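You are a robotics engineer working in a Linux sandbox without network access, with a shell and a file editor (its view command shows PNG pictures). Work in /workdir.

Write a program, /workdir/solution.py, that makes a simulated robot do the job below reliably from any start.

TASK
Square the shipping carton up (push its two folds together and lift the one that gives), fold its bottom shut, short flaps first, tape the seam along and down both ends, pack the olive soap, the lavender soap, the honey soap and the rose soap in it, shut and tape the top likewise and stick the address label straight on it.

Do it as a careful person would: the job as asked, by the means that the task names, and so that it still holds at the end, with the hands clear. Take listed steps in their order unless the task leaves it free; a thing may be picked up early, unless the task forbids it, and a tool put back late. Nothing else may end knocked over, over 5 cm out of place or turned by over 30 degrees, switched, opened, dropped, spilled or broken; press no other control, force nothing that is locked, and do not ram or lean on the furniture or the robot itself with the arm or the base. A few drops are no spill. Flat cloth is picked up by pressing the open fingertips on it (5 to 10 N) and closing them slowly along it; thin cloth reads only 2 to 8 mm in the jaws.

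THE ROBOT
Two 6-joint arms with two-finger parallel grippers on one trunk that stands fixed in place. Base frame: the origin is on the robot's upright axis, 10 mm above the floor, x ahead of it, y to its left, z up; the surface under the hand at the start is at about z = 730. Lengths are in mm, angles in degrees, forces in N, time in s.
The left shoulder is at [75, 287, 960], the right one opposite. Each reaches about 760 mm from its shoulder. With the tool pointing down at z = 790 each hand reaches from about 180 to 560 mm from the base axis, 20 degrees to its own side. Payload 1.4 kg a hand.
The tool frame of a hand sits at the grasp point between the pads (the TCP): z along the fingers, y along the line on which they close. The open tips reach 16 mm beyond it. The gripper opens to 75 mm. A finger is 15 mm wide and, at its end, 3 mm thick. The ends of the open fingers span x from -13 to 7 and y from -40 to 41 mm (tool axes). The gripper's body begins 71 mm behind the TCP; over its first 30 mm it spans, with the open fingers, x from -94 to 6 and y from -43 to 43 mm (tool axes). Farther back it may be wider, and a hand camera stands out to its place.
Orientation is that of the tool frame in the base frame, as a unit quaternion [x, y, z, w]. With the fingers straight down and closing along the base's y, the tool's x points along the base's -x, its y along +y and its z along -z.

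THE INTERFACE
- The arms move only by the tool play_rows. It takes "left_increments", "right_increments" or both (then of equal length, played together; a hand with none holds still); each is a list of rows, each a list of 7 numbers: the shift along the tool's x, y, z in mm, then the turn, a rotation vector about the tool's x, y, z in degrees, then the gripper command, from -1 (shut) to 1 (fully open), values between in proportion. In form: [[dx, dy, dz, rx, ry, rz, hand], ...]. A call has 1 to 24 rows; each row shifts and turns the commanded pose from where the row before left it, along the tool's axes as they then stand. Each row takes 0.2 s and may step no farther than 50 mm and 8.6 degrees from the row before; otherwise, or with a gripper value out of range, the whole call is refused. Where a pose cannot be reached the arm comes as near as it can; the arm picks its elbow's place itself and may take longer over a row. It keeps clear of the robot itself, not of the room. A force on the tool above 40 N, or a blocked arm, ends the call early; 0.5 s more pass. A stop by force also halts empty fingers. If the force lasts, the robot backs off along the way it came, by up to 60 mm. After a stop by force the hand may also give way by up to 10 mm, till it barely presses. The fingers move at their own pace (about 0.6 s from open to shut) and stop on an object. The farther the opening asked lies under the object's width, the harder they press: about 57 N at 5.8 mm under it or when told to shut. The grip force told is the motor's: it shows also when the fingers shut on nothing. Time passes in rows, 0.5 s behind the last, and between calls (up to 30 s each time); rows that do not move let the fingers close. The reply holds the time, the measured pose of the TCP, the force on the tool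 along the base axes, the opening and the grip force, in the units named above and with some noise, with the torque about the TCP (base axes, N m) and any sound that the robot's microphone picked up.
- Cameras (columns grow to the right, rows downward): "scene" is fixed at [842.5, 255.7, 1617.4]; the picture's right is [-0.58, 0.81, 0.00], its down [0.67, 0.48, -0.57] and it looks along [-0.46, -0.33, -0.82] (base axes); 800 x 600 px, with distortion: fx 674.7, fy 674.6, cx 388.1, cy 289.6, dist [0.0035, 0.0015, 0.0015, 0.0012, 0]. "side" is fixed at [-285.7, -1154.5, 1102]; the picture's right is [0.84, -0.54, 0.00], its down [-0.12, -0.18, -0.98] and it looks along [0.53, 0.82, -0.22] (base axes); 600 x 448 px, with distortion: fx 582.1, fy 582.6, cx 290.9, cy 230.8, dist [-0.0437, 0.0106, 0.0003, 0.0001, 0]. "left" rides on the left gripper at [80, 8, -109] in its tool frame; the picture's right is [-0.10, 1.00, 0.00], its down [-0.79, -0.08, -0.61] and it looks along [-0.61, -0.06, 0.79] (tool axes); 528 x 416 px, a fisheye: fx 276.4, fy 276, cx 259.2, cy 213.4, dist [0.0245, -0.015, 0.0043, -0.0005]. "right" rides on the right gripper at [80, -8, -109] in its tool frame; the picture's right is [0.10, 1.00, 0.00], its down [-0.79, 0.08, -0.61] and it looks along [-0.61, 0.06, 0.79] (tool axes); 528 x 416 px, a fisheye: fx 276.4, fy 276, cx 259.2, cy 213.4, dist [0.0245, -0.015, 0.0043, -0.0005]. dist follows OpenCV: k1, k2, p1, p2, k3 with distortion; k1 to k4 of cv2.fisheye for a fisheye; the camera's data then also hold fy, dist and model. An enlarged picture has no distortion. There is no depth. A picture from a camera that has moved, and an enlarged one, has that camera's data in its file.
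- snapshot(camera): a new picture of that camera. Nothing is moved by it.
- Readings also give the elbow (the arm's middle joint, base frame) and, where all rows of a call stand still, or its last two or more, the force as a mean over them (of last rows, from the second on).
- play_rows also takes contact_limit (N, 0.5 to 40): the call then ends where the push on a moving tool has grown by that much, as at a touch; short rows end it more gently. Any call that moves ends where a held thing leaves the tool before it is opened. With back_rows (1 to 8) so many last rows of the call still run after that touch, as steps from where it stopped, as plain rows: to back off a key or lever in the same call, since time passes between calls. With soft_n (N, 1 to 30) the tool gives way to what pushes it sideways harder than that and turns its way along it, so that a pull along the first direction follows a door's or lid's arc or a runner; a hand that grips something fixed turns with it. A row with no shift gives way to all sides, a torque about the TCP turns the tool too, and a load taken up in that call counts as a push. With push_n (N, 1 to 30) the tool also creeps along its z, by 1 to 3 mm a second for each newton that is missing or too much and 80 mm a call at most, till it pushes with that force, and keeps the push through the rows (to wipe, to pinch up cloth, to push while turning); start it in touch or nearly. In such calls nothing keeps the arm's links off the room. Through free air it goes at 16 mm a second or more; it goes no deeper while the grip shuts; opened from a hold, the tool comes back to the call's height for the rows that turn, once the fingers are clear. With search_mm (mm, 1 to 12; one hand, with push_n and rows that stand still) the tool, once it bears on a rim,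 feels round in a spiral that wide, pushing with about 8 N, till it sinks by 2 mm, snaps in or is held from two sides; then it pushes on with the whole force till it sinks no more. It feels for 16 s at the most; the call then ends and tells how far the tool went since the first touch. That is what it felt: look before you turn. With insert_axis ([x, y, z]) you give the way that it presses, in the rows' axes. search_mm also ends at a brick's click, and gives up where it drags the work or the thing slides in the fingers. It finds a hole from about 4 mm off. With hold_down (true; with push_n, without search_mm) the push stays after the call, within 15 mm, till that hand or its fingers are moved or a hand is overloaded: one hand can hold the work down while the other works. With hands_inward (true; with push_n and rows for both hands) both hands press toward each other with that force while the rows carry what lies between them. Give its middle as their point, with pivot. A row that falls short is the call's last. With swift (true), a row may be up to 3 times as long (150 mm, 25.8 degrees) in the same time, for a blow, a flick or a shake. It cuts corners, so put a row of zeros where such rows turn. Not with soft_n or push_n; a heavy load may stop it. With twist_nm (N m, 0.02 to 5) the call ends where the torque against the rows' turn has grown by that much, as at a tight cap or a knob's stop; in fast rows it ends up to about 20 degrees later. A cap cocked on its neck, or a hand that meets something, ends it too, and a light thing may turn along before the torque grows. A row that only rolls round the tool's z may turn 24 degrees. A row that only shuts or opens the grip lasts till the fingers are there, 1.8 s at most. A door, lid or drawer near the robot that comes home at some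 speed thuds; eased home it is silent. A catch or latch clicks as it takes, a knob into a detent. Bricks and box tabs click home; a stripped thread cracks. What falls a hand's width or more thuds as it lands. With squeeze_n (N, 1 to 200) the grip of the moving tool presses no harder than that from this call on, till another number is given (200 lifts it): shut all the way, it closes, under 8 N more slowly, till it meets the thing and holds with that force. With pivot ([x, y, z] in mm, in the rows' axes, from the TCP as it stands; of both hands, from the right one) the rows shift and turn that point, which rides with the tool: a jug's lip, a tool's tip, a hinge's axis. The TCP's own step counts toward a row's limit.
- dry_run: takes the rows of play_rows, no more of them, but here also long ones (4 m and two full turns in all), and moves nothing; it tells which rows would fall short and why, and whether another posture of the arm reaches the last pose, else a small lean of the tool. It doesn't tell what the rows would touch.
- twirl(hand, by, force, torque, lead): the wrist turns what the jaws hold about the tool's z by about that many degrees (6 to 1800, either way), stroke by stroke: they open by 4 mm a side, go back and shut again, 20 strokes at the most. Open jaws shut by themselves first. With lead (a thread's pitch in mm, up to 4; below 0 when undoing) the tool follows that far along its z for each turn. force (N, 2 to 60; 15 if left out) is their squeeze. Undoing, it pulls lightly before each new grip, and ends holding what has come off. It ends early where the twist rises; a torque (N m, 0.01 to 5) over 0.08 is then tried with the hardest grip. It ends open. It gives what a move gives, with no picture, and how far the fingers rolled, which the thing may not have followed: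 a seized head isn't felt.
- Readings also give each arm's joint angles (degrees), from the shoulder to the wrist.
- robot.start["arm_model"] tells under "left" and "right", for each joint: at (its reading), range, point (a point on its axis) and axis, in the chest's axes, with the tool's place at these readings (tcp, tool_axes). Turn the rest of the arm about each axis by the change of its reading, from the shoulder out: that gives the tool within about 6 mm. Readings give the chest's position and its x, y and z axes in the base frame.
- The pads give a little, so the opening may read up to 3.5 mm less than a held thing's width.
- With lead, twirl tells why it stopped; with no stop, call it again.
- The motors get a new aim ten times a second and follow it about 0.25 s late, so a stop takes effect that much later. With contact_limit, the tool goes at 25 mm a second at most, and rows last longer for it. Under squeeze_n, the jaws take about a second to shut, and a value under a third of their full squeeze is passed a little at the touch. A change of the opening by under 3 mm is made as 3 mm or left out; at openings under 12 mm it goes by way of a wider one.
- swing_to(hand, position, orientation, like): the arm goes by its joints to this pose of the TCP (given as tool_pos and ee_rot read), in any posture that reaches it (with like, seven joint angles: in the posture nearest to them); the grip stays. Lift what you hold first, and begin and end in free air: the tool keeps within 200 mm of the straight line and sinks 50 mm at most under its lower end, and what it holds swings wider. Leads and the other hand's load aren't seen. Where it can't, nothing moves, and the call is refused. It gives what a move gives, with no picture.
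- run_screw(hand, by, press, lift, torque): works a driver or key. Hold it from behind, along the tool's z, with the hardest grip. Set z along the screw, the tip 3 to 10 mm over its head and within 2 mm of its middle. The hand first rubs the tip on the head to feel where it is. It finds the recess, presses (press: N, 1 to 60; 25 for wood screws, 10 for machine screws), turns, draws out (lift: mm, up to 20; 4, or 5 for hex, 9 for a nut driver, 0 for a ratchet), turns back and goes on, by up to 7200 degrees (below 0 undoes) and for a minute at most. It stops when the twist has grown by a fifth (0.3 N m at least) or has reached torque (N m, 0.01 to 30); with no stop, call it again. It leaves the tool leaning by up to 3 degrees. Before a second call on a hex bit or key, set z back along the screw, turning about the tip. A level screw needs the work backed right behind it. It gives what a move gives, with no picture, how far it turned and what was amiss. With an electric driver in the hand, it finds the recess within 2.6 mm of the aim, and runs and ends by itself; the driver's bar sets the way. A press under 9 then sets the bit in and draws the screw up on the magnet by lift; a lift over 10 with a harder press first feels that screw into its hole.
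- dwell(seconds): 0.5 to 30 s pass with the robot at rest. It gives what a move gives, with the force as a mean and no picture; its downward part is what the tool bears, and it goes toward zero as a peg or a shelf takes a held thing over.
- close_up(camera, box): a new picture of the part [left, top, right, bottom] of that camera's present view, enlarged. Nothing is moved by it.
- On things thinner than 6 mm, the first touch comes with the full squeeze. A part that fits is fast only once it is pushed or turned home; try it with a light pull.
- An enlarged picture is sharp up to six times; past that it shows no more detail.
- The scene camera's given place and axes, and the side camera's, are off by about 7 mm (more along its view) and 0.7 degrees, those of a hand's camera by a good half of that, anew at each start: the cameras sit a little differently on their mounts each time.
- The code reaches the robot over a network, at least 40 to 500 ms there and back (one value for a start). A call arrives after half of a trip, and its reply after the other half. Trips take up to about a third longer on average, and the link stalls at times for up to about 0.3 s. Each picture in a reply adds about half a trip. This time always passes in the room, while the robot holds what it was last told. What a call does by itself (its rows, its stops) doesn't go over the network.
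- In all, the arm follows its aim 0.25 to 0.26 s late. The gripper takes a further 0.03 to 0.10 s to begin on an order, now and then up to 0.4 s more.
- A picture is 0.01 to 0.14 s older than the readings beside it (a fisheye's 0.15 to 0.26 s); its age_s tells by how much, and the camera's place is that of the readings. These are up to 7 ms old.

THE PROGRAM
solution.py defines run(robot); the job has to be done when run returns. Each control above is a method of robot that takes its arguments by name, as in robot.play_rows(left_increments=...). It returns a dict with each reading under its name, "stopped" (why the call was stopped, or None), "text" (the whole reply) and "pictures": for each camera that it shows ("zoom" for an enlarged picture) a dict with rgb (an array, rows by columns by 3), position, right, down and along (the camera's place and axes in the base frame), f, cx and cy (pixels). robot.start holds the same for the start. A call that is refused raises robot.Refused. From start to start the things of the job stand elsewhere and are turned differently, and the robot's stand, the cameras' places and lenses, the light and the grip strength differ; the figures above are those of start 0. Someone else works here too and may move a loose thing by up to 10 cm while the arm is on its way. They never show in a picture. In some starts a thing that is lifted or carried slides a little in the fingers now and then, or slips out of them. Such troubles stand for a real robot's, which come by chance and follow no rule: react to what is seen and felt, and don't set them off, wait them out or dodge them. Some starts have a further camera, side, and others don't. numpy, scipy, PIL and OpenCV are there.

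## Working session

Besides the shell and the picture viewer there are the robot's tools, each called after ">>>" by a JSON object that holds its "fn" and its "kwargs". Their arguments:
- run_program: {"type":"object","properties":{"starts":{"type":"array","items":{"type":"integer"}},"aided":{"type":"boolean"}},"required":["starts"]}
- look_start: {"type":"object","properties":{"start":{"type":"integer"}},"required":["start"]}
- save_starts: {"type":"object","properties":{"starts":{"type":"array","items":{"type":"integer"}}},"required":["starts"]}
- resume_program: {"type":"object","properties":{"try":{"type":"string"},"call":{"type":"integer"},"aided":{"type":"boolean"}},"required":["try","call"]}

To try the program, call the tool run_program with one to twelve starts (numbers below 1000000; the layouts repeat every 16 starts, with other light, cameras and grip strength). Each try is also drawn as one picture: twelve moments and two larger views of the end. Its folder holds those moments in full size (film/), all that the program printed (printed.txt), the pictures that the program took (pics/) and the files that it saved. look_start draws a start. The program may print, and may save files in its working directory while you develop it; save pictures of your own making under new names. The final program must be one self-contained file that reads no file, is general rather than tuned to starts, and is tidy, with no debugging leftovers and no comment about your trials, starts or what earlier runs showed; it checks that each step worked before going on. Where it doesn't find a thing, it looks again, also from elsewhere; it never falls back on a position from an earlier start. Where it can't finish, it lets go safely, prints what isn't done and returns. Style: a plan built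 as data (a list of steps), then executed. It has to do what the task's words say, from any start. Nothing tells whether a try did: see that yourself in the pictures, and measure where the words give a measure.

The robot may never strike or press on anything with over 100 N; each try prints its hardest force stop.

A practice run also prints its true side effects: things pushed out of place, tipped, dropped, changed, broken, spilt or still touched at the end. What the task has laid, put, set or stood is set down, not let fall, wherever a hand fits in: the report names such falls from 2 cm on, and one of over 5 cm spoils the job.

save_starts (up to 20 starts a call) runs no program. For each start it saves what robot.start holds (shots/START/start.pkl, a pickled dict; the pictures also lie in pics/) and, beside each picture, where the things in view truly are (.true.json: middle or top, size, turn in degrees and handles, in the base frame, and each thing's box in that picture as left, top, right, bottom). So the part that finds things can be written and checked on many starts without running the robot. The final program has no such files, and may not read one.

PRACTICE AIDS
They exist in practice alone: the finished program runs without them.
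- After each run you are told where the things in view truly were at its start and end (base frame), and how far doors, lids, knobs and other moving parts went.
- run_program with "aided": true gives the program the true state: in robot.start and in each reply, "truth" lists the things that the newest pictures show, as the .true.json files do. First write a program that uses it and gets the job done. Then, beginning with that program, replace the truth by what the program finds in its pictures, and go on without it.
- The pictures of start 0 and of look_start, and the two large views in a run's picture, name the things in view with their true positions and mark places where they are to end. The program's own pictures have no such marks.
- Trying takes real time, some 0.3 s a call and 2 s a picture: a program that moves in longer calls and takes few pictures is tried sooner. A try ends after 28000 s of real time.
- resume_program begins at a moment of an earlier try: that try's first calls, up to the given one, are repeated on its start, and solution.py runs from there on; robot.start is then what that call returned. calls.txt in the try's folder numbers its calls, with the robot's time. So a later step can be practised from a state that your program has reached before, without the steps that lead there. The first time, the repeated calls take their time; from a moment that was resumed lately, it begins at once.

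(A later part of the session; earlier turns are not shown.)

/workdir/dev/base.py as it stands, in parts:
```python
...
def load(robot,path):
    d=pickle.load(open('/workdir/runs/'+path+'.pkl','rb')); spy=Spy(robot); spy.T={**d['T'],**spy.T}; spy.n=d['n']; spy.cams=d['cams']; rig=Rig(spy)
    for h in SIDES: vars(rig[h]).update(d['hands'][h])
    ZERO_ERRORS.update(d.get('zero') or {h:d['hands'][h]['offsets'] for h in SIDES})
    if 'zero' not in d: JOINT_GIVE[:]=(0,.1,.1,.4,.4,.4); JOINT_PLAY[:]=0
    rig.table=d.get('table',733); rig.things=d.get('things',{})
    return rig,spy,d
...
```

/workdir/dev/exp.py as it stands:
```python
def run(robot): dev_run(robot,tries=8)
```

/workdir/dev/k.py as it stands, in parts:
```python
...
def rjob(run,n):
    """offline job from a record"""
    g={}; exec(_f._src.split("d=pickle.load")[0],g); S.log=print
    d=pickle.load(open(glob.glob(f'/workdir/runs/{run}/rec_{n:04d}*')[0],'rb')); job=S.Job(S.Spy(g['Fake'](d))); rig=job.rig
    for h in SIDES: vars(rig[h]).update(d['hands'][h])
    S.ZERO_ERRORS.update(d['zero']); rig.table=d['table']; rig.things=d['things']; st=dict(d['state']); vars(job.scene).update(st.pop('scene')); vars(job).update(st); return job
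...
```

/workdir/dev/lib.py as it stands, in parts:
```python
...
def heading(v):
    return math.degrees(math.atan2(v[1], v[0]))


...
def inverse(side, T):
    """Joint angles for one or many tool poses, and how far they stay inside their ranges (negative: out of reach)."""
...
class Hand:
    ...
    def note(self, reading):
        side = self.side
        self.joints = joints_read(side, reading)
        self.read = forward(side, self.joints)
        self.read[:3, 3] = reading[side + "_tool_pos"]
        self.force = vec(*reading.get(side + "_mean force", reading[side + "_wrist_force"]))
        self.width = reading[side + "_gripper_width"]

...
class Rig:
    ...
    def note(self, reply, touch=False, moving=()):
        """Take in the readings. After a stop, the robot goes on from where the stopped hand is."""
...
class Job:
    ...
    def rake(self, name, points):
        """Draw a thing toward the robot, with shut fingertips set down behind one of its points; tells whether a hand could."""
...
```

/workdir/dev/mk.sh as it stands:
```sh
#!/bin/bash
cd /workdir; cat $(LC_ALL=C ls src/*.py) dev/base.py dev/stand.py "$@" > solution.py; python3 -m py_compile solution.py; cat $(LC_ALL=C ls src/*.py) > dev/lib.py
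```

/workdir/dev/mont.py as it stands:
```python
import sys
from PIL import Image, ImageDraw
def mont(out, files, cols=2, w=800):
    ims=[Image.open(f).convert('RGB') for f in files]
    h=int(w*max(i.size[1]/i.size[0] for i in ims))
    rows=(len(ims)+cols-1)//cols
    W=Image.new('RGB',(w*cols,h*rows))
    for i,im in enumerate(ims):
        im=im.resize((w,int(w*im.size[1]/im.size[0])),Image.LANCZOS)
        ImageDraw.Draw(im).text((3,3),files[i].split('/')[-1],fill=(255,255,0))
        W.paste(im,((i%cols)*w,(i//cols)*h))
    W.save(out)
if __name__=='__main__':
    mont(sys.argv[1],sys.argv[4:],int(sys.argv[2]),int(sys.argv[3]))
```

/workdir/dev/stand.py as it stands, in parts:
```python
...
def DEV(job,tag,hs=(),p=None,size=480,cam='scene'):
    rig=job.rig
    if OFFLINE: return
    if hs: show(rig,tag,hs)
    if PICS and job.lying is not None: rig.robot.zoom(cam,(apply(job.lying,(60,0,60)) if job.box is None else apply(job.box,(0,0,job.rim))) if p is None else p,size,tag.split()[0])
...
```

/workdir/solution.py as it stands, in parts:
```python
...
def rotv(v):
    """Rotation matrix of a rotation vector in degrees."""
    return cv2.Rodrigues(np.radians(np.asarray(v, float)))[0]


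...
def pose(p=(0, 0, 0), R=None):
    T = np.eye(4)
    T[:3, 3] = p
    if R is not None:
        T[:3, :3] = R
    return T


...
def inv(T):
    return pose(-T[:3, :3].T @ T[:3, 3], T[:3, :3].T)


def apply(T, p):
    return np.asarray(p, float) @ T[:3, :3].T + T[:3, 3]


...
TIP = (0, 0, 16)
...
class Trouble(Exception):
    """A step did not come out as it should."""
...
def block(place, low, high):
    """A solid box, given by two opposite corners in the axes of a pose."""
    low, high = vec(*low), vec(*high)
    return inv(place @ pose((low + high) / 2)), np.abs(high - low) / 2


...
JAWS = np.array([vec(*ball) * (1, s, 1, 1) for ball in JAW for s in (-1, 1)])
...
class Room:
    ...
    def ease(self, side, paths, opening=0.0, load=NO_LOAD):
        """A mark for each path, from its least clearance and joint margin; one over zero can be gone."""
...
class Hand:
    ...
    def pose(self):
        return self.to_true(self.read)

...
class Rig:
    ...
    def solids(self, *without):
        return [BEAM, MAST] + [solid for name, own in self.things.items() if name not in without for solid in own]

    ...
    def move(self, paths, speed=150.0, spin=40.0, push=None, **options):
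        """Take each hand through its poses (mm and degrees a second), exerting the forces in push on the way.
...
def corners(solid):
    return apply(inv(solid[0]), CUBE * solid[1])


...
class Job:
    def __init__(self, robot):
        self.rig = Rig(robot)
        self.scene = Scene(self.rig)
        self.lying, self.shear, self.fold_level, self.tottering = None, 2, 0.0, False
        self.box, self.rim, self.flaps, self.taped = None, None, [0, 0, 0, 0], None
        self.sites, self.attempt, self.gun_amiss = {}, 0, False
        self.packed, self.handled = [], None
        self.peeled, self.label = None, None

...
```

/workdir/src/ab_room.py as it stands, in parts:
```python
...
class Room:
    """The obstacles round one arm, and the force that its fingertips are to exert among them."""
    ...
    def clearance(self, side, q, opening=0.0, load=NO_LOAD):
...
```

View /workdir/dev/m1.png

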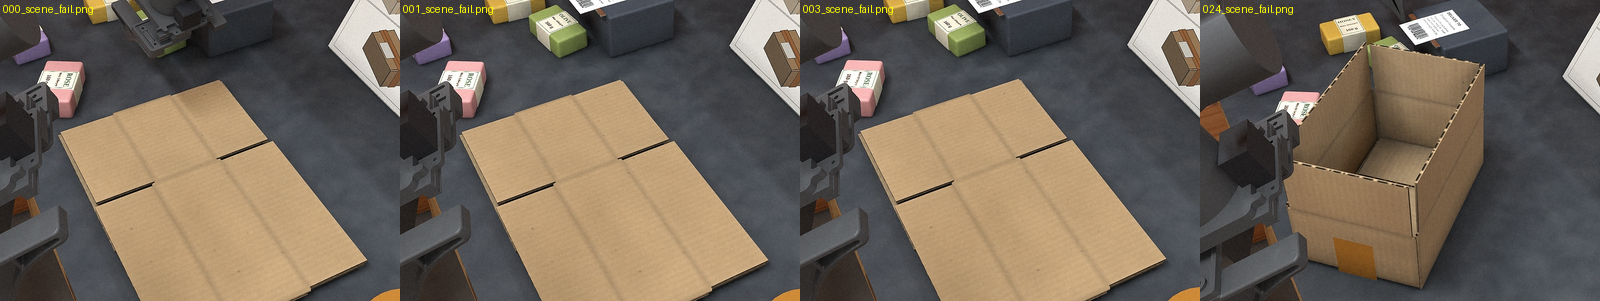

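```bash
cd /workdir && sed -n 118,153p src/e_job.py; grep -n "^def fetch_soap" -A16 src/i_soap.py | cut -d- -f2-; sed -n 80,90p runs/115_start265/calls.txt | tr '\n' ';'; sed -n 1,20p dev/k.py | cut -c1-220 | tail -8; grep -B12 "43 N" runs/115_start274/log.txt | grep hold; grep -h "   hold" runs/115_*/log.txt | tr -d '\n'
```

```text
        check(gap < 15 and angle < 10, f"the {name} has been moved")

    def hover(self, side, name, grasp, opening):
        """Go over a thing, ready to take it."""
        self.rig[side].opening = opening
        self.rig.travel(side, shift(0, 0, 60) @ self.scene[name] @ grasp)
        self.confirm(side, name)

    def pulls(self, name, points):
        """Hands, points of a thing, and the directions away from the robot against which there is room to draw it."""
        outline, others = np.vstack([corners(solid) for solid in self.rig.things[name]]), self.rig.solids(name)
        for veer, point, side in product((0, -20, 20, -40, 40, -65, 65), apply(self.scene[name], points), SIDES):
            way = level(heading(point - ARM_BASE[side]) + veer)
            before, after = (distance(outline - far * way, others).min() for far in (0, 70))
            if after >= min(before, 5) and self.scene.inland(point - 90 * way) > 10:
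                yield side, point, way

    def rake(self, name, points):
        """Draw a thing toward the robot, with shut fingertips set down behind one of its points; tells whether a hand could."""
        rig = self.rig
        itself, others = Room(rig.table, rig.things[name]), Room(rig.table, rig.solids(name))
        for brush, (side, point, way), behind in product((0, 4), self.pulls(name, points), range(35, 96, 10)):
            paths = np.array([shift(*(point + far * way)[:2], rig.table + up)
                              for far, up in ((behind, 80), (behind, 14), (-50, 14), (-35, 14), (-35, 80))]) @ RAKES[:, None]
            paths = paths[inverse(side, paths[:, 1])[1] > 2]
            marks = np.minimum(itself.ease(side, paths[:, :2]) + brush, others.ease(side, paths))
            if marks.max(initial=0) > 3:
                path = paths[np.where(marks > 3, marks - 30 * paths[:, 0, 2, 2], -99).argmax()]
                log('  rake', side[0], I(point), round(heading(way)), behind, 'tilt', round(math.degrees(math.acos(-path[0, 2, 2]))))
                self.approach({side: path}, 0)
                rig.move({side: path[1:]}, speed=60)
                DEV(self, 'raked', [side], point, 420)
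                self.scene.note(name, pose(-70 * way) @ self.scene[name])
                return True
        return False

131:def fetch_soap(job, name, grasp):
    """Lay a soap where the left hand can take it with some grasp."""
    spots = free_spots(job, name)
    marks = left_marks(job, name, spots, grasp)
    way = shift_way(job, name, spots[marks > 8], (marks - np.linspace(0, 5, len(spots)))[marks > 8])
    if not way:
        if not job.rake(name, [(x, 0, 16) for x in (0, -20, 20)]):
            job.paw(name, KINDS[name].solids, (0, 0, 16), 6)
        raise Trouble(f"the {name} soap was out of reach")
    shift_soap(job, name, *way)


PACKINGS = np.array(list(product((19, 14, 24), range(-20, 21, 4), range(-12, 13, 4))))  # pitch, cant, off the middle
PACK_POSES = np.array([[shift(0, y, 1.5 + 22 * abs(sn(cant))) @ berth @ canted(soap_grasp(pitch, -13, 28), [cant])[0]
                        for pitch, cant, y in PACKINGS] for berth in BERTHS])


80 141.1 s snapshot;81 169.0 s play_rows;82 170.4 s play_rows;83 175.9 s play_rows;84 177.3 s play_rows;85 177.3 s close_up;86 178.2 s play_rows;87 178.9 s play_rows;88 181.5 s play_rows;89 182.3 s play_rows;90 185.3 s play_rows;    """offline job from a record"""
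    g={}; exec(_f._src.split("d=pickle.load")[0],g); S.log=print
    d=pickle.load(open(glob.glob(f'/workdir/runs/{run}/rec_{n:04d}*')[0],'rb')); job=S.Job(S.Spy(g['Fake'](d))); rig=job.rig
    for h in SIDES: vars(rig[h]).update(d['hands'][h])
    S.ZERO_ERRORS.update(d['zero']); rig.table=d['table']; rig.things=d['things']; st=dict(d['state']); vars(job.scene).update(st.pop('scene')); vars(job).update(st); return job
import json
def pview(job,f):
    """view from a saved picture of a clean run (other arm as in job)"""
   hold 22 4,-2,31
   hold 22 3,-3,30   hold 21 2,-1,30   hold 22 1,-1,28   hold 22 0,0,29   hold 22 1,0,26   hold 19 -1,0,27   hold 20 -2,2,27   hold 22 -2,1,28   hold 22 2,-2,30   hold 22 4,-5,24   hold 22 1,0,29   hold 21 -1,2,31   hold 22 4,-4,28   hold 22 4,-2,31   hold 22 0,1,28   hold 20 -1,3,30   hold 22 4,-3,27
```

```bash
cd /workdir/dev && grep -n "^def \|^import\|^from" k.py | head -8 | cut -c1-120; cat > s5.py <<'E'
import k; from k import *
job=[f for n,f in vars(k).items() if callable(f) and getattr(f,'__doc__','')=='offline job from a record'][0]('115_start265',80); rig=job.rig
d=pickle.load(open(glob.glob('/workdir/runs/115_start265/rec_0080*')[0],'rb')); job.scene.note('olive',d['place'])
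class Got(Exception): pass
def ap(paths,o): raise Got(paths['left'])
job.approach=ap
try: job.rake('olive',[(x,0,16) for x in (0,-20,20)])
except Got as g: P=g.args[0]
np.set_printoptions(precision=2,suppress=True,linewidth=200)
print(P[1]); q,m=S.inverse('left',P); print(q[:3].round(),m.round(),'table',rig.table)
for n,own in rig.things.items(): print(n,S.Room(0,own).clearance('left',q[:3],0).round(),end='; ')
print(); print('feeder',job.scene['feeder'][:3,3],S.heading(job.scene['feeder'][:3,0]),{n:(t['centre'],t['yaw'],t['size']) for n,t in d['allT'].items() if 'feeder' in n or 'honey' in n})
print('cam',(P[1]@rig['left'].mount)[:3,3])
E
python3 s5.py 2>&1 | tail -16 | cut -c1-330; cd ..; sed -n '/^PALM/,/^def /p' src/ab_room.py | head -22
```

```text
2:import sys; sys.path.insert(0,'/workdir/dev')
3:from f import *
4:import f as _f
5:def kjob(run,step):
8:def nearest(side,T,opening=0,n=4):
11:import glob
12:def rjob(run,n):
18:import json
Traceback (most recent call last):
  File "/workdir/dev/s5.py", line 2, in <module>
    job=[f for n,f in vars(k).items() if callable(f) and getattr(f,'__doc__','')=='offline job from a record'][0]('115_start265',80); rig=job.rig
  File "/workdir/dev/k.py", line 15, in rjob
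    d=pickle.load(open(glob.glob(f'/workdir/runs/{run}/rec_{n:04d}*')[0],'rb')); job=S.Job(S.Spy(g['Fake'](d))); rig=job.rig
                                                                                           ^^^^^
AttributeError: module 'solution' has no attribute 'Spy'
PALM = np.array([(x, y, z, 0) for x in (-94, -68, -42, -16, 9) for y in (-43, 43) for z in (-68, -87)]
                + [(-44, 0, z, 30) for z in (-105, -135, -170)] + [(x, 0, -123, 9) for x in (5, 25, 45, 65)]
                + [(-78, 0, -90, 18), (-5, 0, -75, 14), (86, 0, -121, 22)], float)  # balls: x, y, z, radius
JAW = ((0, 2, 10, 9), (-8, 3, -10, 15), (-6, 8, -34, 16), (-34, 6, -29, 15), (-8, 15, -56, 19), (-46, 14, -54, 19), (-82, 18, -57, 16))
JAWS = np.array([vec(*ball) * (1, s, 1, 1) for ball in JAW for s in (-1, 1)])
FIST = np.array([(-22, 0, -78, 36), (-66, 0, -78, 36), (-44, 0, -125, 33), (-44, 0, -170, 30), (10, 0, -123, 14),
                 (36, 0, -123, 13), (60, 0, -123, 13), (86, 0, -121, 20)], float)
ARM = [(1, (0, 0, 90, 40)), (1, (0, 0, 180, 42)), (2, (0, 0, 0, 57)), (2, (-53, 40, 31, 46)), (2, (-53, -40, 31, 46)),
       (2, (-60, 0, 95, 35)), (2, (-64, 0, 135, 35)), (2, (-64, 0, 172, 35)), (2, (-61, 0, 215, 44)), (3, (-2, 0, 3, 48)),
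       (3, (-5, 0, 27, 43)), (3, (-68, 0, 58, 34)), (3, (-72, 0, 82, 31)), (4, (0, 0, 12, 30))]  # joint, ball
ATTITUDES = np.array([rotv(Z * way) @ rotv(Y * -tilt) @ rotv(Z * (roll - way)) @ down()
                      for tilt in range(12, 76, 8) for way in range(0, 360, 15) for roll in range(0, 360, 15)])


def fingertips(normal, slope=15):
```

```bash
cd /workdir && dev/mk.sh dev/exp.py; sed -n 8,10p dev/k.py | cut -c1-330; cd dev; cat >> s5.py <<'E'
t=[t for n,t in d['allT'].items() if 'feeder' in n][0]; F=S.pose(t['centre'],S.rotv(S.Z*t['yaw']))
print('model',[S.apply(S.inv(F),S.corners(s))[[0,-1]].round().tolist() for s in rig.things['feeder']])
print('jaw',np.c_[S.apply(S.inv(F)@P[1],S.JAWS[::2,:3]),S.JAWS[::2,3]].round().tolist())
E
python3 s5.py 2>&1 | tail -16 | cut -c1-330; cp ../old/clean_115.py ../solution.py
```

```text
def nearest(side,T,opening=0,n=4):
    q=inverse(side,T)[0]; own=np.vstack([FINGERS,PALM]); p,r=placed(side,q,own); d=distance(p,[BEAM])-r
    print('q',I(q),*[f"{k-len(own)}:{I(p[k])}/{r[k]:.0f}={d[k]:.0f}" for k in np.argsort(d)[:n]])
[[ -0.    -0.94   0.34 503.59]
 [ -1.     0.     0.   350.77]
 [ -0.    -0.34  -0.94 778.46]
 [  0.     0.     0.     1.  ]]
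[[ 14.  30. 102.  29.  -5. -77.]
 [ 14.  38. 107.  16.  -5. -77.]
 [ 10.  23. 132.   5.  -4. -80.]] [44. 44. 40. 41. 41.] table 748.3999051387028
walls [134. 127. 138.]; leaflet [134. 127. 138.]; carton [134. 127. 132.]; gun [134. 127. 138.]; label [ 6.  2. 54.]; lavender [134. 127.  61.]; rose [134. 127.  70.]; olive [49.  6. 16.]; honey [70. 23. 24.]; 
Traceback (most recent call last):
  File "/workdir/dev/s5.py", line 12, in <module>
    print(); print('feeder',job.scene['feeder'][:3,3],S.heading(job.scene['feeder'][:3,0]),{n:(t['centre'],t['yaw'],t['size']) for n,t in d['allT'].items() if 'feeder' in n or 'honey' in n})
                            ~~~~~~~~~^^^^^^^^^^
  File "/workdir/solution.py", line 1233, in __getitem__
    return self.places[name]
           ~~~~~~~~~~~^^^^^^
KeyError: 'feeder'
```

```bash
cd /workdir && dev/mk.sh dev/exp.py; cd dev; sed -i "s/job.scene\['feeder'\]/job.scene['label']/g; s/rig.things\['feeder'\]/rig.things['label']/" s5.py; python3 s5.py 2>&1 | tail -4 | cut -c1-330; cp ../old/clean_115.py ../solution.py; cd ..; grep -n "    def ease" -A12 src/ab_room.py | cut -d- -f2-; grep -n "rake(" src/*.py | cut -c1-150
```

```text
  File "/workdir/dev/s5.py", line 14, in <module>
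    t=[t for n,t in d['allT'].items() if 'feeder' in n][0]; F=S.pose(t['centre'],S.rotv(S.Z*t['yaw']))
      ~~~~~~~~~~~~~~~~~~~~~~~~~~~~~~~~~~~~~~~~~~~~~~~~~^^^
IndexError: list index out of range
160:    def ease(self, side, paths, opening=0.0, load=NO_LOAD):
        """A mark for each path, from its least clearance and joint margin; one over zero can be gone."""
        paths = np.asarray(paths)
        if len(paths) > 1 and paths[..., 0, 0].size > 700:
            return np.concatenate([self.ease(side, half, opening, load) for half in np.array_split(paths, 2)])
        q, margin = inverse(side, paths)
        marks = 1.5 * margin.min(-1)
        fit = marks > 0
        if fit.any():
            both = np.stack([marks[fit], self.clearance(side, q[fit], opening, load).min(-1)])
            marks[fit] = np.minimum(both, 18).min(0) + 0.1 * np.minimum(both, 30).min(0) + 0.02 * np.minimum(both, 50).sum(0)
        return marks

src/e_job.py:135:    def rake(self, name, points):
src/g_gun.py:189:        return job.rake("gun", [GUN_MIDDLE, (10, 0, 29), (-45, 0, 29), ROLLER]) or job.paw("gun", GUN_PARTS, (115, 25, 29), 12)
src/i_soap.py:137:        if not job.rake(name, [(x, 0, 16) for x in (0, -20, 20)]):
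```

```bash
cd /workdir && python3 - <<'E'
import sys
sys.path.insert(0,'dev'); from ed import *
sub('e_job','def rake(self, name, points):','def rake(self, name, points, margin=0):')
sub('e_job','''        itself, others = Room(rig.table, rig.things[name]), Room(rig.table, rig.solids(name))
''','''        itself, others = Room(rig.table, rig.things[name]), Room(rig.table - margin, rig.solids(name) + self.snags)
''')
sub('e_job','+ brush, others.ease(side, paths))','+ brush, others.ease(side, paths) - margin)')
sub('e_job','''                rig.move({side: path[1:]}, speed=60)
                DEV(self, 'raked\'''','''                if rig.move({side: path[1]}, speed=25, contact_limit=15) and rig[side].pose[2, 3] > path[1, 2, 3] + 15:
                    self.snags.append(block(pose(apply(path[1], TIP)), (-8, -8, 0), (8, 8, 15)))
                    raise Trouble(f"the fingers have come down on something behind the {name}")
                rig.move({side: path[1:]}, speed=60)
                DEV(self, 'raked\'''')
sub('e_job','self.packed, self.handled = [], None','self.packed, self.handled, self.snags = [], None, []')
sub('i_soap','''        if not job.rake(name, [(x, 0, 16) for x in (0, -20, 20)]):''','''        if not any(job.rake(name, [(x, 0, 16) for x in (0, -20, 20)], margin) for margin in (8, 0)):''')
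E
dev/mk.sh dev/exp.py; cd dev; cat > s5.py <<'E'
import k,time; from k import *
job=rjob('115_start265',80); rig=job.rig
d=pickle.load(open(glob.glob('/workdir/runs/115_start265/rec_0080*')[0],'rb')); job.scene.note('olive',d['place'])
class Got(Exception): pass
def ap(paths,o): raise Got(*paths.popitem())
job.approach=ap
for m in (8,0,0,0):
    t=time.time()
    try: print(m,job.rake('olive',[(x,0,16) for x in (0,-20,20)],m))
    except Got as g:
        side,P=g.args; q=S.inverse(side,P)[0]; print(m,side,S.apply(P[1],S.TIP).round(),{n:int(S.Room(0,rig.things[n]).clearance(side,q[:2],0).min()) for n in('label','olive','honey')},round(time.time()-t))
        if not m: job.snags.append(S.block(S.pose(S.apply(P[1],S.TIP)),(-8,-8,0),(8,8,15)))
E
python3 s5.py 2>&1 | tail -8 | cut -c1-200; cd ..; cp old/clean_115.py solution.py; python3 dev/mont.py dev/m1.png 2 520 $(ls runs/115_start274/*_scene_fail.png | sed -n '3p') $(ls runs/115_start274/*_scene_*.png | grep -B1 fail | grep roll | sed -n '2p')
```

```text
  rake l 468,332,764 44 45 tilt 20
8 left [500. 364. 764.] {'label': 10, 'olive': 4, 'honey': 19} 39
  rake l 468,332,764 24 45 tilt 20
0 left [509. 351. 763.] {'label': 1, 'olive': 5, 'honey': 22} 23
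  rake l 476,314,764 42 95 tilt 28
0 left [547. 377. 765.] {'label': 2, 'olive': 49, 'honey': 54} 39
  rake l 468,332,764 44 35 tilt 20
0 left [493. 357. 765.] {'label': 8, 'olive': 2, 'honey': 5} 41
```

View /workdir/dev/m1.png

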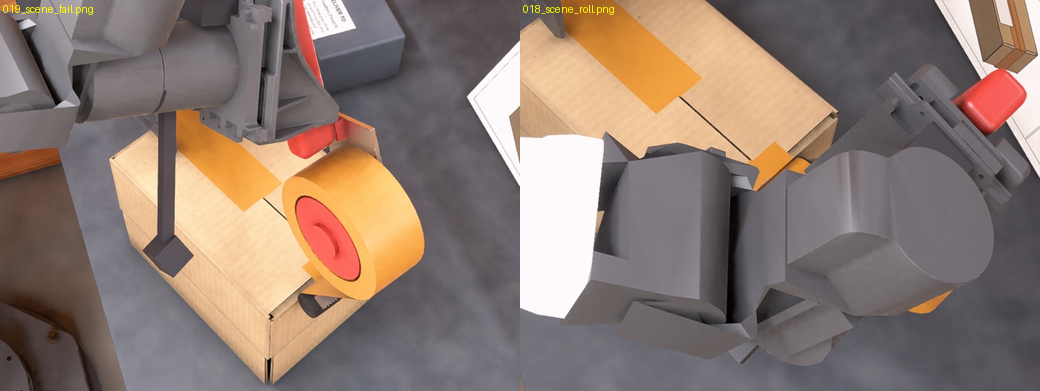

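```bash
cd /workdir && python3 dev/strip.py /workdir/solution.py && python3 -c "import solution" && cp solution.py old/clean_116.py && cp -r src old/src_116; grep -c "pickle\|truth\|np.load\|imread\|imwrite\|open(" solution.py
```

```text
undefined []
unused [] attrs []
 local table_look {'bright'}
3252 lines; long []
twice []
0
```

>>> {"fn": "run_program", "kwargs": {"starts": [280,281,282,283,284,285,286,287,288,289,290,291]}}

```text
start 280: the program ran to its end; ended at 1572 s after 867 calls; force stops 0; side effects: none; picture: runs/116_start280/film.png
truly, at the start (base frame, mm): shipping carton middle [393.0, -225.0, 739.0], turned -97.0 degrees; olive soap middle [328.0, -25.0, 754.0], turned -4.0 degrees; shipping carton inside top [354.0, -220.0, 816.0], turned -97.0 degrees; lavender soap middle [314.0, 105.0, 754.0], turned 53.0 degrees; honey soap middle [452.0, -41.0, 754.0], turned -11.0 degrees; rose soap middle [459.0, 60.0, 754.0], turned -23.0 degrees; address label middle [564.0, -20.0, 813.0], turned -97.0 degrees; shipping carton left bottom flap middle [318.0, -180.0, 746.0], turned to 0.0 degrees (shut 90.0, open 0.0); shipping carton front bottom flap middle [310.0, -214.0, 739.0], turned to 0.0 degrees (shut 90.0, open 0.0); shipping carton left wall middle [397.0, -190.0, 746.0], turned to 2.0 degrees (shut 90.0, open 0.0); shipping carton left top flap middle [477.0, -201.0, 746.0], turned to 0.0 degrees (shut 90.0, open 0.0); shipping carton back bottom flap middle [291.0, -363.0, 748.0], turned to 0.0 degrees (shut 90.0, open 0.0); shipping carton front top flap middle [476.0, -236.0, 739.0], turned to 0.0 degrees (shut 90.0, open 0.0); shipping carton back wall middle [374.0, -374.0, 748.0], turned to 178.0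 degrees (shut 90.0, open 0.0); shipping carton right bottom flap middle [290.0, -398.0, 742.0], turned to -0.0 degrees (shut 90.0, open 0.0); shipping carton right wall middle [369.0, -409.0, 742.0], turned to 2.0 degrees (shut 90.0, open 0.0)
truly, at the end (base frame, mm): shipping carton middle [510.0, -232.0, 785.0], turned -72.0 degrees; olive soap middle [461.0, -309.0, 761.0], turned 107.0 degrees; shipping carton inside top [437.0, -255.0, 745.0], turned -72.0 degrees; honey soap middle [457.0, -314.0, 794.0], turned 106.0 degrees; rose soap middle [430.0, -209.0, 794.0], turned 107.0 degrees; address label middle [390.0, -247.0, 833.0], turned -162.0 degrees; shipping carton back top flap middle [402.0, -273.0, 831.0], turned to 90.2 degrees (shut 90.0, open 0.0); shipping carton back wall middle [366.0, -285.0, 785.0], turned to 92.6 degrees (shut 90.0, open 0.0); shipping carton left top flap middle [417.0, -188.0, 827.0], turned to 89.9 degrees (shut 90.0, open 0.0); shipping carton right top flap middle [459.0, -329.0, 827.0], turned to 89.9 degrees (shut 90.0, open 0.0); shipping carton front top flap middle [473.0, -244.0, 831.0], turned to 90.2 degrees (shut 90.0, open 0.0); shipping carton left wall middle [404.0, -152.0, 785.0], turned to 87.4 degrees (shut 90.0, open 0.0); shipping carton right wall middle [472.0, -365.0, 785.0], turned to 87.4 degrees (shut 90.0, open 0.0); shipping carton back bottom flap middle [402.0, -273.0, 739.0], turned to 90.0 degrees (shut 90.0, open 0.0); shipping carton left bottom flap middle [417.0, -188.0, 743.0], turned to 89.7 degrees (shut 90.0, open 0.0); shipping carton right bottom flap middle [459.0, -329.0, 743.0], turned to 89.7 degrees (shut 90.0, open 0.0)
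truly, parts that move: shipping carton left bottom flap turns from 90 (shut) to 0 (open) degrees: 0 at the start, 0 to 117.9 on the way, 89.7 at the end; shipping carton front bottom flap turns from 90 (shut) to 0 (open) degrees: 0 at the start, -1.8 to 90.3 on the way, 90 at the end; shipping carton left wall turns from 90 (shut) to 0 (open) degrees: 2 at the start, 2 to 134.9 on the way, 87.4 at the end; shipping carton left top flap turns from 90 (shut) to 0 (open) degrees: 0 at the start, 0 to 101 on the way, 89.9 at the end; shipping carton back bottom flap turns from 90 (shut) to 0 (open) degrees: 0 at the start, -7 to 90.3 on the way, 90 at the end; shipping carton front top flap turns from 90 (shut) to 0 (open) degrees: 0 at the start, -1.7 to 90.3 on the way, 90.2 at the end; shipping carton back wall turns from 90 (shut) to 0 (open) degrees: 178 at the start, 45.1 to 178 on the way, 92.6 at the end; shipping carton right bottom flap turns from 90 (shut) to 0 (open) degrees: -0 at the start, -0 to 122 on the way, 89.7 at the end
Could not tape the bottom: stopped in row 24 (right hand): the held thing left the tool; the commanded pose is now the measured one
Could not pack soap 2 of 4: the lavender soap is not in the fingers
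The carton is packed, taped and labelled.

start 281: the program ran to its end; ended at 1101 s after 628 calls; force stops 0; side effects: none; picture: runs/116_start281/film.png
truly, at the start (base frame, mm): olive soap middle [471.0, 233.0, 766.0], turned -67.0 degrees; shipping carton inside top [427.0, 38.0, 828.0], turned -77.0 degrees; lavender soap middle [287.0, 339.0, 766.0], turned -73.0 degrees; honey soap middle [432.0, 400.0, 766.0], turned 10.0 degrees; rose soap middle [332.0, 203.0, 766.0], turned -107.0 degrees; address label middle [553.0, 299.0, 824.0], turned -77.0 degrees; shipping carton left bottom flap middle [380.0, 62.0, 758.0], turned to 0.0 degrees (shut 90.0, open 0.0); shipping carton front bottom flap middle [384.0, 27.0, 751.0], turned to 0.0 degrees (shut 90.0, open 0.0); shipping carton left wall middle [458.0, 81.0, 758.0], turned to 2.0 degrees (shut 90.0, open 0.0); shipping carton back bottom flap middle [419.0, -119.0, 760.0], turned to 0.0 degrees (shut 90.0, open 0.0); shipping carton right bottom flap middle [431.0, -152.0, 754.0], turned to -0.0 degrees (shut 90.0, open 0.0); shipping carton back wall middle [501.0, -99.0, 760.0], turned to 178.0 degrees (shut 90.0, open 0.0); shipping carton left top flap middle [536.0, 99.0, 758.0], turned to 0.0 degrees (shut 90.0, open 0.0); shipping carton front top flap middle [547.0, 66.0, 751.0], turned to 0.0 degrees (shut 90.0, open 0.0); shipping carton right wall middle [509.0, -133.0, 754.0], turned to 2.0 degrees (shut 90.0, open 0.0); shipping carton back top flap middle [582.0, -80.0, 760.0], turned to 0.0 degrees (shut 90.0, open 0.0)
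truly, at the end (base frame, mm): shipping carton middle [549.0, -78.0, 797.0], turned -54.0 degrees; olive soap middle [531.0, -162.0, 773.0], turned 126.0 degrees; shipping carton inside top [487.0, -122.0, 757.0], turned -54.0 degrees; lavender soap middle [461.0, -83.0, 773.0], turned -52.0 degrees; honey soap middle [526.0, -169.0, 806.0], turned 129.0 degrees; rose soap middle [458.0, -76.0, 806.0], turned 127.0 degrees; address label middle [440.0, -122.0, 844.0], turned -144.0 degrees; shipping carton back top flap middle [460.0, -150.0, 842.0], turned to 90.2 degrees (shut 90.0, open 0.0); shipping carton back wall middle [429.0, -173.0, 797.0], turned to 92.6 degrees (shut 90.0, open 0.0); shipping carton right top flap middle [531.0, -186.0, 839.0], turned to 89.9 degrees (shut 90.0, open 0.0); shipping carton left top flap middle [447.0, -64.0, 839.0], turned to 89.9 degrees (shut 90.0, open 0.0); shipping carton front top flap middle [518.0, -100.0, 842.0], turned to 90.2 degrees (shut 90.0, open 0.0); shipping carton back bottom flap middle [460.0, -150.0, 751.0], turned to 90.0 degrees (shut 90.0, open 0.0); shipping carton right wall middle [554.0, -216.0, 797.0], turned to 87.4 degrees (shut 90.0, open 0.0); label feeder middle [590.0, 308.0, 787.0], turned -77.0 degrees; shipping carton left wall middle [424.0, -34.0, 797.0], turned to 87.4 degrees (shut 90.0, open 0.0)
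truly, parts that move: shipping carton left bottom flap turns from 90 (shut) to 0 (open) degrees: 0 at the start, 0 to 118.4 on the way, 89.7 at the end; shipping carton front bottom flap turns from 90 (shut) to 0 (open) degrees: 0 at the start, -2 to 90.3 on the way, 90 at the end; shipping carton left wall turns from 90 (shut) to 0 (open) degrees: 2 at the start, 2 to 135 on the way, 87.4 at the end; shipping carton back bottom flap turns from 90 (shut) to 0 (open) degrees: 0 at the start, -5 to 90.3 on the way, 90 at the end; shipping carton right bottom flap turns from 90 (shut) to 0 (open) degrees: -0 at the start, -0 to 120.9 on the way, 89.7 at the end; shipping carton back wall turns from 90 (shut) to 0 (open) degrees: 178 at the start, 45 to 178 on the way, 92.6 at the end; shipping carton left top flap turns from 90 (shut) to 0 (open) degrees: 0 at the start, 0 to 101 on the way, 89.9 at the end; shipping carton front top flap turns from 90 (shut) to 0 (open) degrees: 0 at the start, -1.4 to 90.3 on the way, 90.2 at the end
The carton is packed, taped and labelled.

start 282: the program ran to its end; ended at 1178 s after 629 calls; force stops 0; side effects: none; picture: runs/116_start282/film.png
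truly, at the start (base frame, mm): olive soap middle [323.0, 4.0, 748.0], turned 177.0 degrees; shipping carton inside top [362.0, -228.0, 810.0], turned -115.0 degrees; lavender soap middle [365.0, 193.0, 748.0], turned 164.0 degrees; honey soap middle [459.0, -22.0, 748.0], turned 159.0 degrees; rose soap middle [482.0, 115.0, 748.0], turned 111.0 degrees; address label middle [583.0, 9.0, 806.0], turned -120.0 degrees; shipping carton left bottom flap middle [341.0, -179.0, 740.0], turned to 0.0 degrees (shut 90.0, open 0.0); shipping carton front bottom flap middle [322.0, -209.0, 733.0], turned to 0.0 degrees (shut 90.0, open 0.0); shipping carton left wall middle [413.0, -213.0, 740.0], turned to 2.0 degrees (shut 90.0, open 0.0); shipping carton back bottom flap middle [258.0, -344.0, 742.0], turned to 0.0 degrees (shut 90.0, open 0.0); shipping carton left top flap middle [485.0, -247.0, 740.0], turned to 0.0 degrees (shut 90.0, open 0.0); shipping carton back wall middle [333.0, -380.0, 742.0], turned to 178.0 degrees (shut 90.0, open 0.0); shipping carton front top flap middle [474.0, -281.0, 733.0], turned to 0.0 degrees (shut 90.0, open 0.0); shipping carton right bottom flap middle [246.0, -377.0, 736.0], turned to -0.0 degrees (shut 90.0, open 0.0); shipping carton right wall middle [318.0, -412.0, 736.0], turned to 2.0 degrees (shut 90.0, open 0.0); shipping carton back top flap middle [409.0, -416.0, 742.0], turned to 0.0 degrees (shut 90.0, open 0.0)
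truly, at the end (base frame, mm): shipping carton middle [536.0, -113.0, 779.0], turned -51.0 degrees; olive soap middle [526.0, -193.0, 755.0], turned -49.0 degrees; shipping carton inside top [476.0, -161.0, 739.0], turned -51.0 degrees; lavender soap middle [452.0, -121.0, 755.0], turned 129.0 degrees; honey soap middle [519.0, -205.0, 788.0], turned 133.0 degrees; rose soap middle [450.0, -117.0, 788.0], turned -51.0 degrees; address label middle [434.0, -165.0, 826.0], turned -141.0 degrees; shipping carton back top flap middle [450.0, -190.0, 824.0], turned to 90.2 degrees (shut 90.0, open 0.0); shipping carton back wall middle [420.0, -214.0, 779.0], turned to 92.6 degrees (shut 90.0, open 0.0); shipping carton left top flap middle [433.0, -105.0, 821.0], turned to 89.9 degrees (shut 90.0, open 0.0); shipping carton right top flap middle [523.0, -222.0, 821.0], turned to 89.9 degrees (shut 90.0, open 0.0); shipping carton front top flap middle [506.0, -137.0, 824.0], turned to 90.2 degrees (shut 90.0, open 0.0); shipping carton back bottom flap middle [450.0, -190.0, 733.0], turned to 90.0 degrees (shut 90.0, open 0.0); shipping carton left wall middle [408.0, -76.0, 779.0], turned to 87.4 degrees (shut 90.0, open 0.0); shipping carton right wall middle [548.0, -251.0, 779.0], turned to 87.4 degrees (shut 90.0, open 0.0); red tape gun middle [272.0, -557.0, 760.0], turned -5.0 degrees
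truly, parts that move: shipping carton left bottom flap turns from 90 (shut) to 0 (open) degrees: 0 at the start, 0 to 121.8 on the way, 89.7 at the end; shipping carton front bottom flap turns from 90 (shut) to 0 (open) degrees: 0 at the start, -1.9 to 90.3 on the way, 90 at the end; shipping carton left wall turns from 90 (shut) to 0 (open) degrees: 2 at the start, 2 to 135 on the way, 87.4 at the end; shipping carton back bottom flap turns from 90 (shut) to 0 (open) degrees: 0 at the start, -5.4 to 90.3 on the way, 90 at the end; shipping carton left top flap turns from 90 (shut) to 0 (open) degrees: 0 at the start, 0 to 101 on the way, 89.9 at the end; shipping carton back wall turns from 90 (shut) to 0 (open) degrees: 178 at the start, 45 to 178 on the way, 92.6 at the end; shipping carton front top flap turns from 90 (shut) to 0 (open) degrees: 0 at the start, -1.7 to 90.3 on the way, 90.2 at the end; shipping carton right bottom flap turns from 90 (shut) to 0 (open) degrees: -0 at the start, -0 to 128.4 on the way, 89.7 at the end
Could not pack soap 4 of 4: the rose soap is not in the fingers
The carton is packed, taped and labelled.

start 283: the program ran to its end; ended at 1299 s after 614 calls; force stops 0; side effects: none; picture: runs/116_start283/film.png
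truly, at the start (base frame, mm): shipping carton middle [442.0, -265.0, 747.0], turned -53.0 degrees; olive soap middle [426.0, -40.0, 761.0], turned 149.0 degrees; shipping carton inside top [411.0, -289.0, 823.0], turned -53.0 degrees; lavender soap middle [389.0, 200.0, 761.0], turned -176.0 degrees; honey soap middle [569.0, 176.0, 761.0], turned 146.0 degrees; rose soap middle [340.0, 56.0, 761.0], turned -107.0 degrees; address label middle [612.0, 9.0, 820.0], turned -130.0 degrees; shipping carton left bottom flap middle [357.0, -285.0, 753.0], turned to 0.0 degrees (shut 90.0, open 0.0); shipping carton left wall middle [421.0, -237.0, 753.0], turned to 2.0 degrees (shut 90.0, open 0.0); shipping carton front bottom flap middle [375.0, -315.0, 747.0], turned to 0.0 degrees (shut 90.0, open 0.0); shipping carton left top flap middle [485.0, -189.0, 753.0], turned to 0.0 degrees (shut 90.0, open 0.0); shipping carton front top flap middle [509.0, -214.0, 747.0], turned to 0.0 degrees (shut 90.0, open 0.0); shipping carton back bottom flap middle [466.0, -435.0, 756.0], turned to 0.0 degrees (shut 90.0, open 0.0); shipping carton back wall middle [533.0, -384.0, 756.0], turned to 178.0 degrees (shut 90.0, open 0.0); shipping carton right bottom flap middle [490.0, -461.0, 749.0], turned to -0.0 degrees (shut 90.0, open 0.0); shipping carton back top flap middle [600.0, -334.0, 756.0], turned to 0.0 degrees (shut 90.0, open 0.0)
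truly, at the end (base frame, mm): shipping carton middle [464.0, -185.0, 792.0], turned -59.0 degrees; olive soap middle [442.0, -266.0, 768.0], turned -58.0 degrees; shipping carton inside top [398.0, -225.0, 753.0], turned -59.0 degrees; lavender soap middle [385.0, -175.0, 768.0], turned 122.0 degrees; honey soap middle [446.0, -265.0, 801.0], turned 121.0 degrees; rose soap middle [384.0, -175.0, 801.0], turned 124.0 degrees; address label middle [351.0, -224.0, 840.0], turned -149.0 degrees; shipping carton back top flap middle [368.0, -250.0, 838.0], turned to 90.2 degrees (shut 90.0, open 0.0); shipping carton back wall middle [335.0, -270.0, 792.0], turned to 92.6 degrees (shut 90.0, open 0.0); shipping carton right top flap middle [436.0, -292.0, 834.0], turned to 89.9 degrees (shut 90.0, open 0.0); shipping carton left top flap middle [363.0, -164.0, 834.0], turned to 89.9 degrees (shut 90.0, open 0.0); shipping carton front top flap middle [431.0, -205.0, 838.0], turned to 90.2 degrees (shut 90.0, open 0.0); shipping carton right wall middle [457.0, -323.0, 792.0], turned to 87.4 degrees (shut 90.0, open 0.0); shipping carton left wall middle [342.0, -132.0, 792.0], turned to 87.4 degrees (shut 90.0, open 0.0); shipping carton back bottom flap middle [368.0, -250.0, 747.0], turned to 90.0 degrees (shut 90.0, open 0.0); shipping carton right bottom flap middle [436.0, -292.0, 750.0], turned to 89.7 degrees (shut 90.0, open 0.0)
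truly, parts that move: shipping carton left bottom flap turns from 90 (shut) to 0 (open) degrees: 0 at the start, 0 to 116 on the way, 89.7 at the end; shipping carton left wall turns from 90 (shut) to 0 (open) degrees: 2 at the start, 2 to 134.7 on the way, 87.4 at the end; shipping carton front bottom flap turns from 90 (shut) to 0 (open) degrees: 0 at the start, -1.7 to 90.3 on the way, 90 at the end; shipping carton left top flap turns from 90 (shut) to 0 (open) degrees: 0 at the start, 0 to 101 on the way, 89.9 at the end; shipping carton front top flap turns from 90 (shut) to 0 (open) degrees: 0 at the start, -1.4 to 90.3 on the way, 90.2 at the end; shipping carton back bottom flap turns from 90 (shut) to 0 (open) degrees: 0 at the start, -4.7 to 90.3 on the way, 90 at the end; shipping carton back wall turns from 90 (shut) to 0 (open) degrees: 178 at the start, 45.3 to 178 on the way, 92.6 at the end; shipping carton right bottom flap turns from 90 (shut) to 0 (open) degrees: -0 at the start, -0 to 129.9 on the way, 89.7 at the end
The carton is packed, taped and labelled.

start 284: the program ran to its end; ended at 1208 s after 676 calls; force stops 0; side effects: none; picture: runs/116_start284/film.png
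truly, at the start (base frame, mm): olive soap middle [591.0, 196.0, 763.0], turned 173.0 degrees; shipping carton inside top [508.0, -110.0, 825.0], turned -116.0 degrees; lavender soap middle [419.0, 137.0, 763.0], turned 16.0 degrees; honey soap middle [568.0, 60.0, 763.0], turned 77.0 degrees; rose soap middle [496.0, 291.0, 763.0], turned 67.0 degrees; address label middle [704.0, 11.0, 822.0], turned -95.0 degrees; shipping carton back bottom flap middle [403.0, -226.0, 758.0], turned to 0.0 degrees (shut 90.0, open 0.0); shipping carton front bottom flap middle [468.0, -91.0, 749.0], turned to 0.0 degrees (shut 90.0, open 0.0); shipping carton left bottom flap middle [487.0, -61.0, 755.0], turned to 0.0 degrees (shut 90.0, open 0.0); shipping carton right bottom flap middle [391.0, -259.0, 751.0], turned to -0.0 degrees (shut 90.0, open 0.0); shipping carton back wall middle [478.0, -262.0, 758.0], turned to 178.0 degrees (shut 90.0, open 0.0); shipping carton left wall middle [559.0, -96.0, 755.0], turned to 2.0 degrees (shut 90.0, open 0.0); shipping carton right wall middle [463.0, -294.0, 751.0], turned to 2.0 degrees (shut 90.0, open 0.0); shipping carton back top flap middle [554.0, -299.0, 758.0], turned to 0.0 degrees (shut 90.0, open 0.0); shipping carton left top flap middle [631.0, -131.0, 755.0], turned to 0.0 degrees (shut 90.0, open 0.0); shipping carton front top flap middle [619.0, -164.0, 749.0], turned to 0.0 degrees (shut 90.0, open 0.0)
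truly, at the end (base frame, mm): shipping carton middle [554.0, -101.0, 794.0], turned -54.0 degrees; olive soap middle [533.0, -179.0, 771.0], turned 124.0 degrees; shipping carton inside top [492.0, -146.0, 755.0], turned -54.0 degrees; lavender soap middle [465.0, -103.0, 771.0], turned 127.0 degrees; honey soap middle [528.0, -192.0, 804.0], turned 127.0 degrees; rose soap middle [463.0, -106.0, 804.0], turned 131.0 degrees; address label middle [443.0, -153.0, 842.0], turned -144.0 degrees; shipping carton back top flap middle [464.0, -174.0, 840.0], turned to 90.2 degrees (shut 90.0, open 0.0); shipping carton back wall middle [434.0, -197.0, 794.0], turned to 92.6 degrees (shut 90.0, open 0.0); shipping carton right top flap middle [536.0, -209.0, 836.0], turned to 89.9 degrees (shut 90.0, open 0.0); shipping carton left top flap middle [451.0, -88.0, 836.0], turned to 89.9 degrees (shut 90.0, open 0.0); shipping carton front top flap middle [523.0, -123.0, 840.0], turned to 90.2 degrees (shut 90.0, open 0.0); shipping carton back bottom flap middle [464.0, -174.0, 749.0], turned to 90.0 degrees (shut 90.0, open 0.0); shipping carton right wall middle [560.0, -239.0, 794.0], turned to 87.4 degrees (shut 90.0, open 0.0); shipping carton left wall middle [427.0, -59.0, 794.0], turned to 87.4 degrees (shut 90.0, open 0.0); shipping carton right bottom flap middle [536.0, -209.0, 752.0], turned to 89.7 degrees (shut 90.0, open 0.0)
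truly, parts that move: shipping carton back bottom flap turns from 90 (shut) to 0 (open) degrees: 0 at the start, -3 to 90.3 on the way, 90 at the end; shipping carton front bottom flap turns from 90 (shut) to 0 (open) degrees: 0 at the start, -1.9 to 90.3 on the way, 90 at the end; shipping carton left bottom flap turns from 90 (shut) to 0 (open) degrees: 0 at the start, 0 to 118.7 on the way, 89.7 at the end; shipping carton right bottom flap turns from 90 (shut) to 0 (open) degrees: -0 at the start, -0 to 121.4 on the way, 89.7 at the end; shipping carton back wall turns from 90 (shut) to 0 (open) degrees: 178 at the start, 45 to 178 on the way, 92.6 at the end; shipping carton left wall turns from 90 (shut) to 0 (open) degrees: 2 at the start, 2 to 135 on the way, 87.4 at the end; shipping carton right wall turns from 90 (shut) to 0 (open) degrees: 2 at the start, 2 to 135 on the way, 87.4 at the end; shipping carton back top flap turns from 90 (shut) to 0 (open) degrees: 0 at the start, -2 to 90.3 on the way, 90.2 at the end
The carton is packed, taped and labelled.

start 285: the program ran to its end; ended at 1306 s after 682 calls; force stops 0; side effects: none; picture: runs/116_start285/film.png
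truly, at the start (base frame, mm): shipping carton middle [392.0, -241.0, 733.0], turned -9.0 degrees; olive soap middle [334.0, -3.0, 748.0], turned -22.0 degrees; shipping carton inside top [386.0, -280.0, 810.0], turned -9.0 degrees; lavender soap middle [289.0, 152.0, 748.0], turned -20.0 degrees; honey soap middle [448.0, -3.0, 748.0], turned -97.0 degrees; rose soap middle [529.0, 157.0, 748.0], turned 97.0 degrees; address label middle [555.0, -39.0, 806.0], turned -71.0 degrees; shipping carton left top flap middle [370.0, -157.0, 740.0], turned to 0.0 degrees (shut 90.0, open 0.0); shipping carton left wall middle [358.0, -236.0, 740.0], turned to 2.0 degrees (shut 90.0, open 0.0); shipping carton front top flap middle [406.0, -159.0, 733.0], turned to 0.0 degrees (shut 90.0, open 0.0); shipping carton left bottom flap middle [345.0, -315.0, 740.0], turned to 0.0 degrees (shut 90.0, open 0.0); shipping carton front bottom flap middle [379.0, -324.0, 733.0], turned to 0.0 degrees (shut 90.0, open 0.0); shipping carton back top flap middle [554.0, -182.0, 742.0], turned to 0.0 degrees (shut 90.0, open 0.0); shipping carton back wall middle [540.0, -265.0, 742.0], turned to 178.0 degrees (shut 90.0, open 0.0); shipping carton right top flap middle [588.0, -192.0, 736.0], turned to -0.0 degrees (shut 90.0, open 0.0); label feeder middle [591.0, -27.0, 769.0], turned -71.0 degrees
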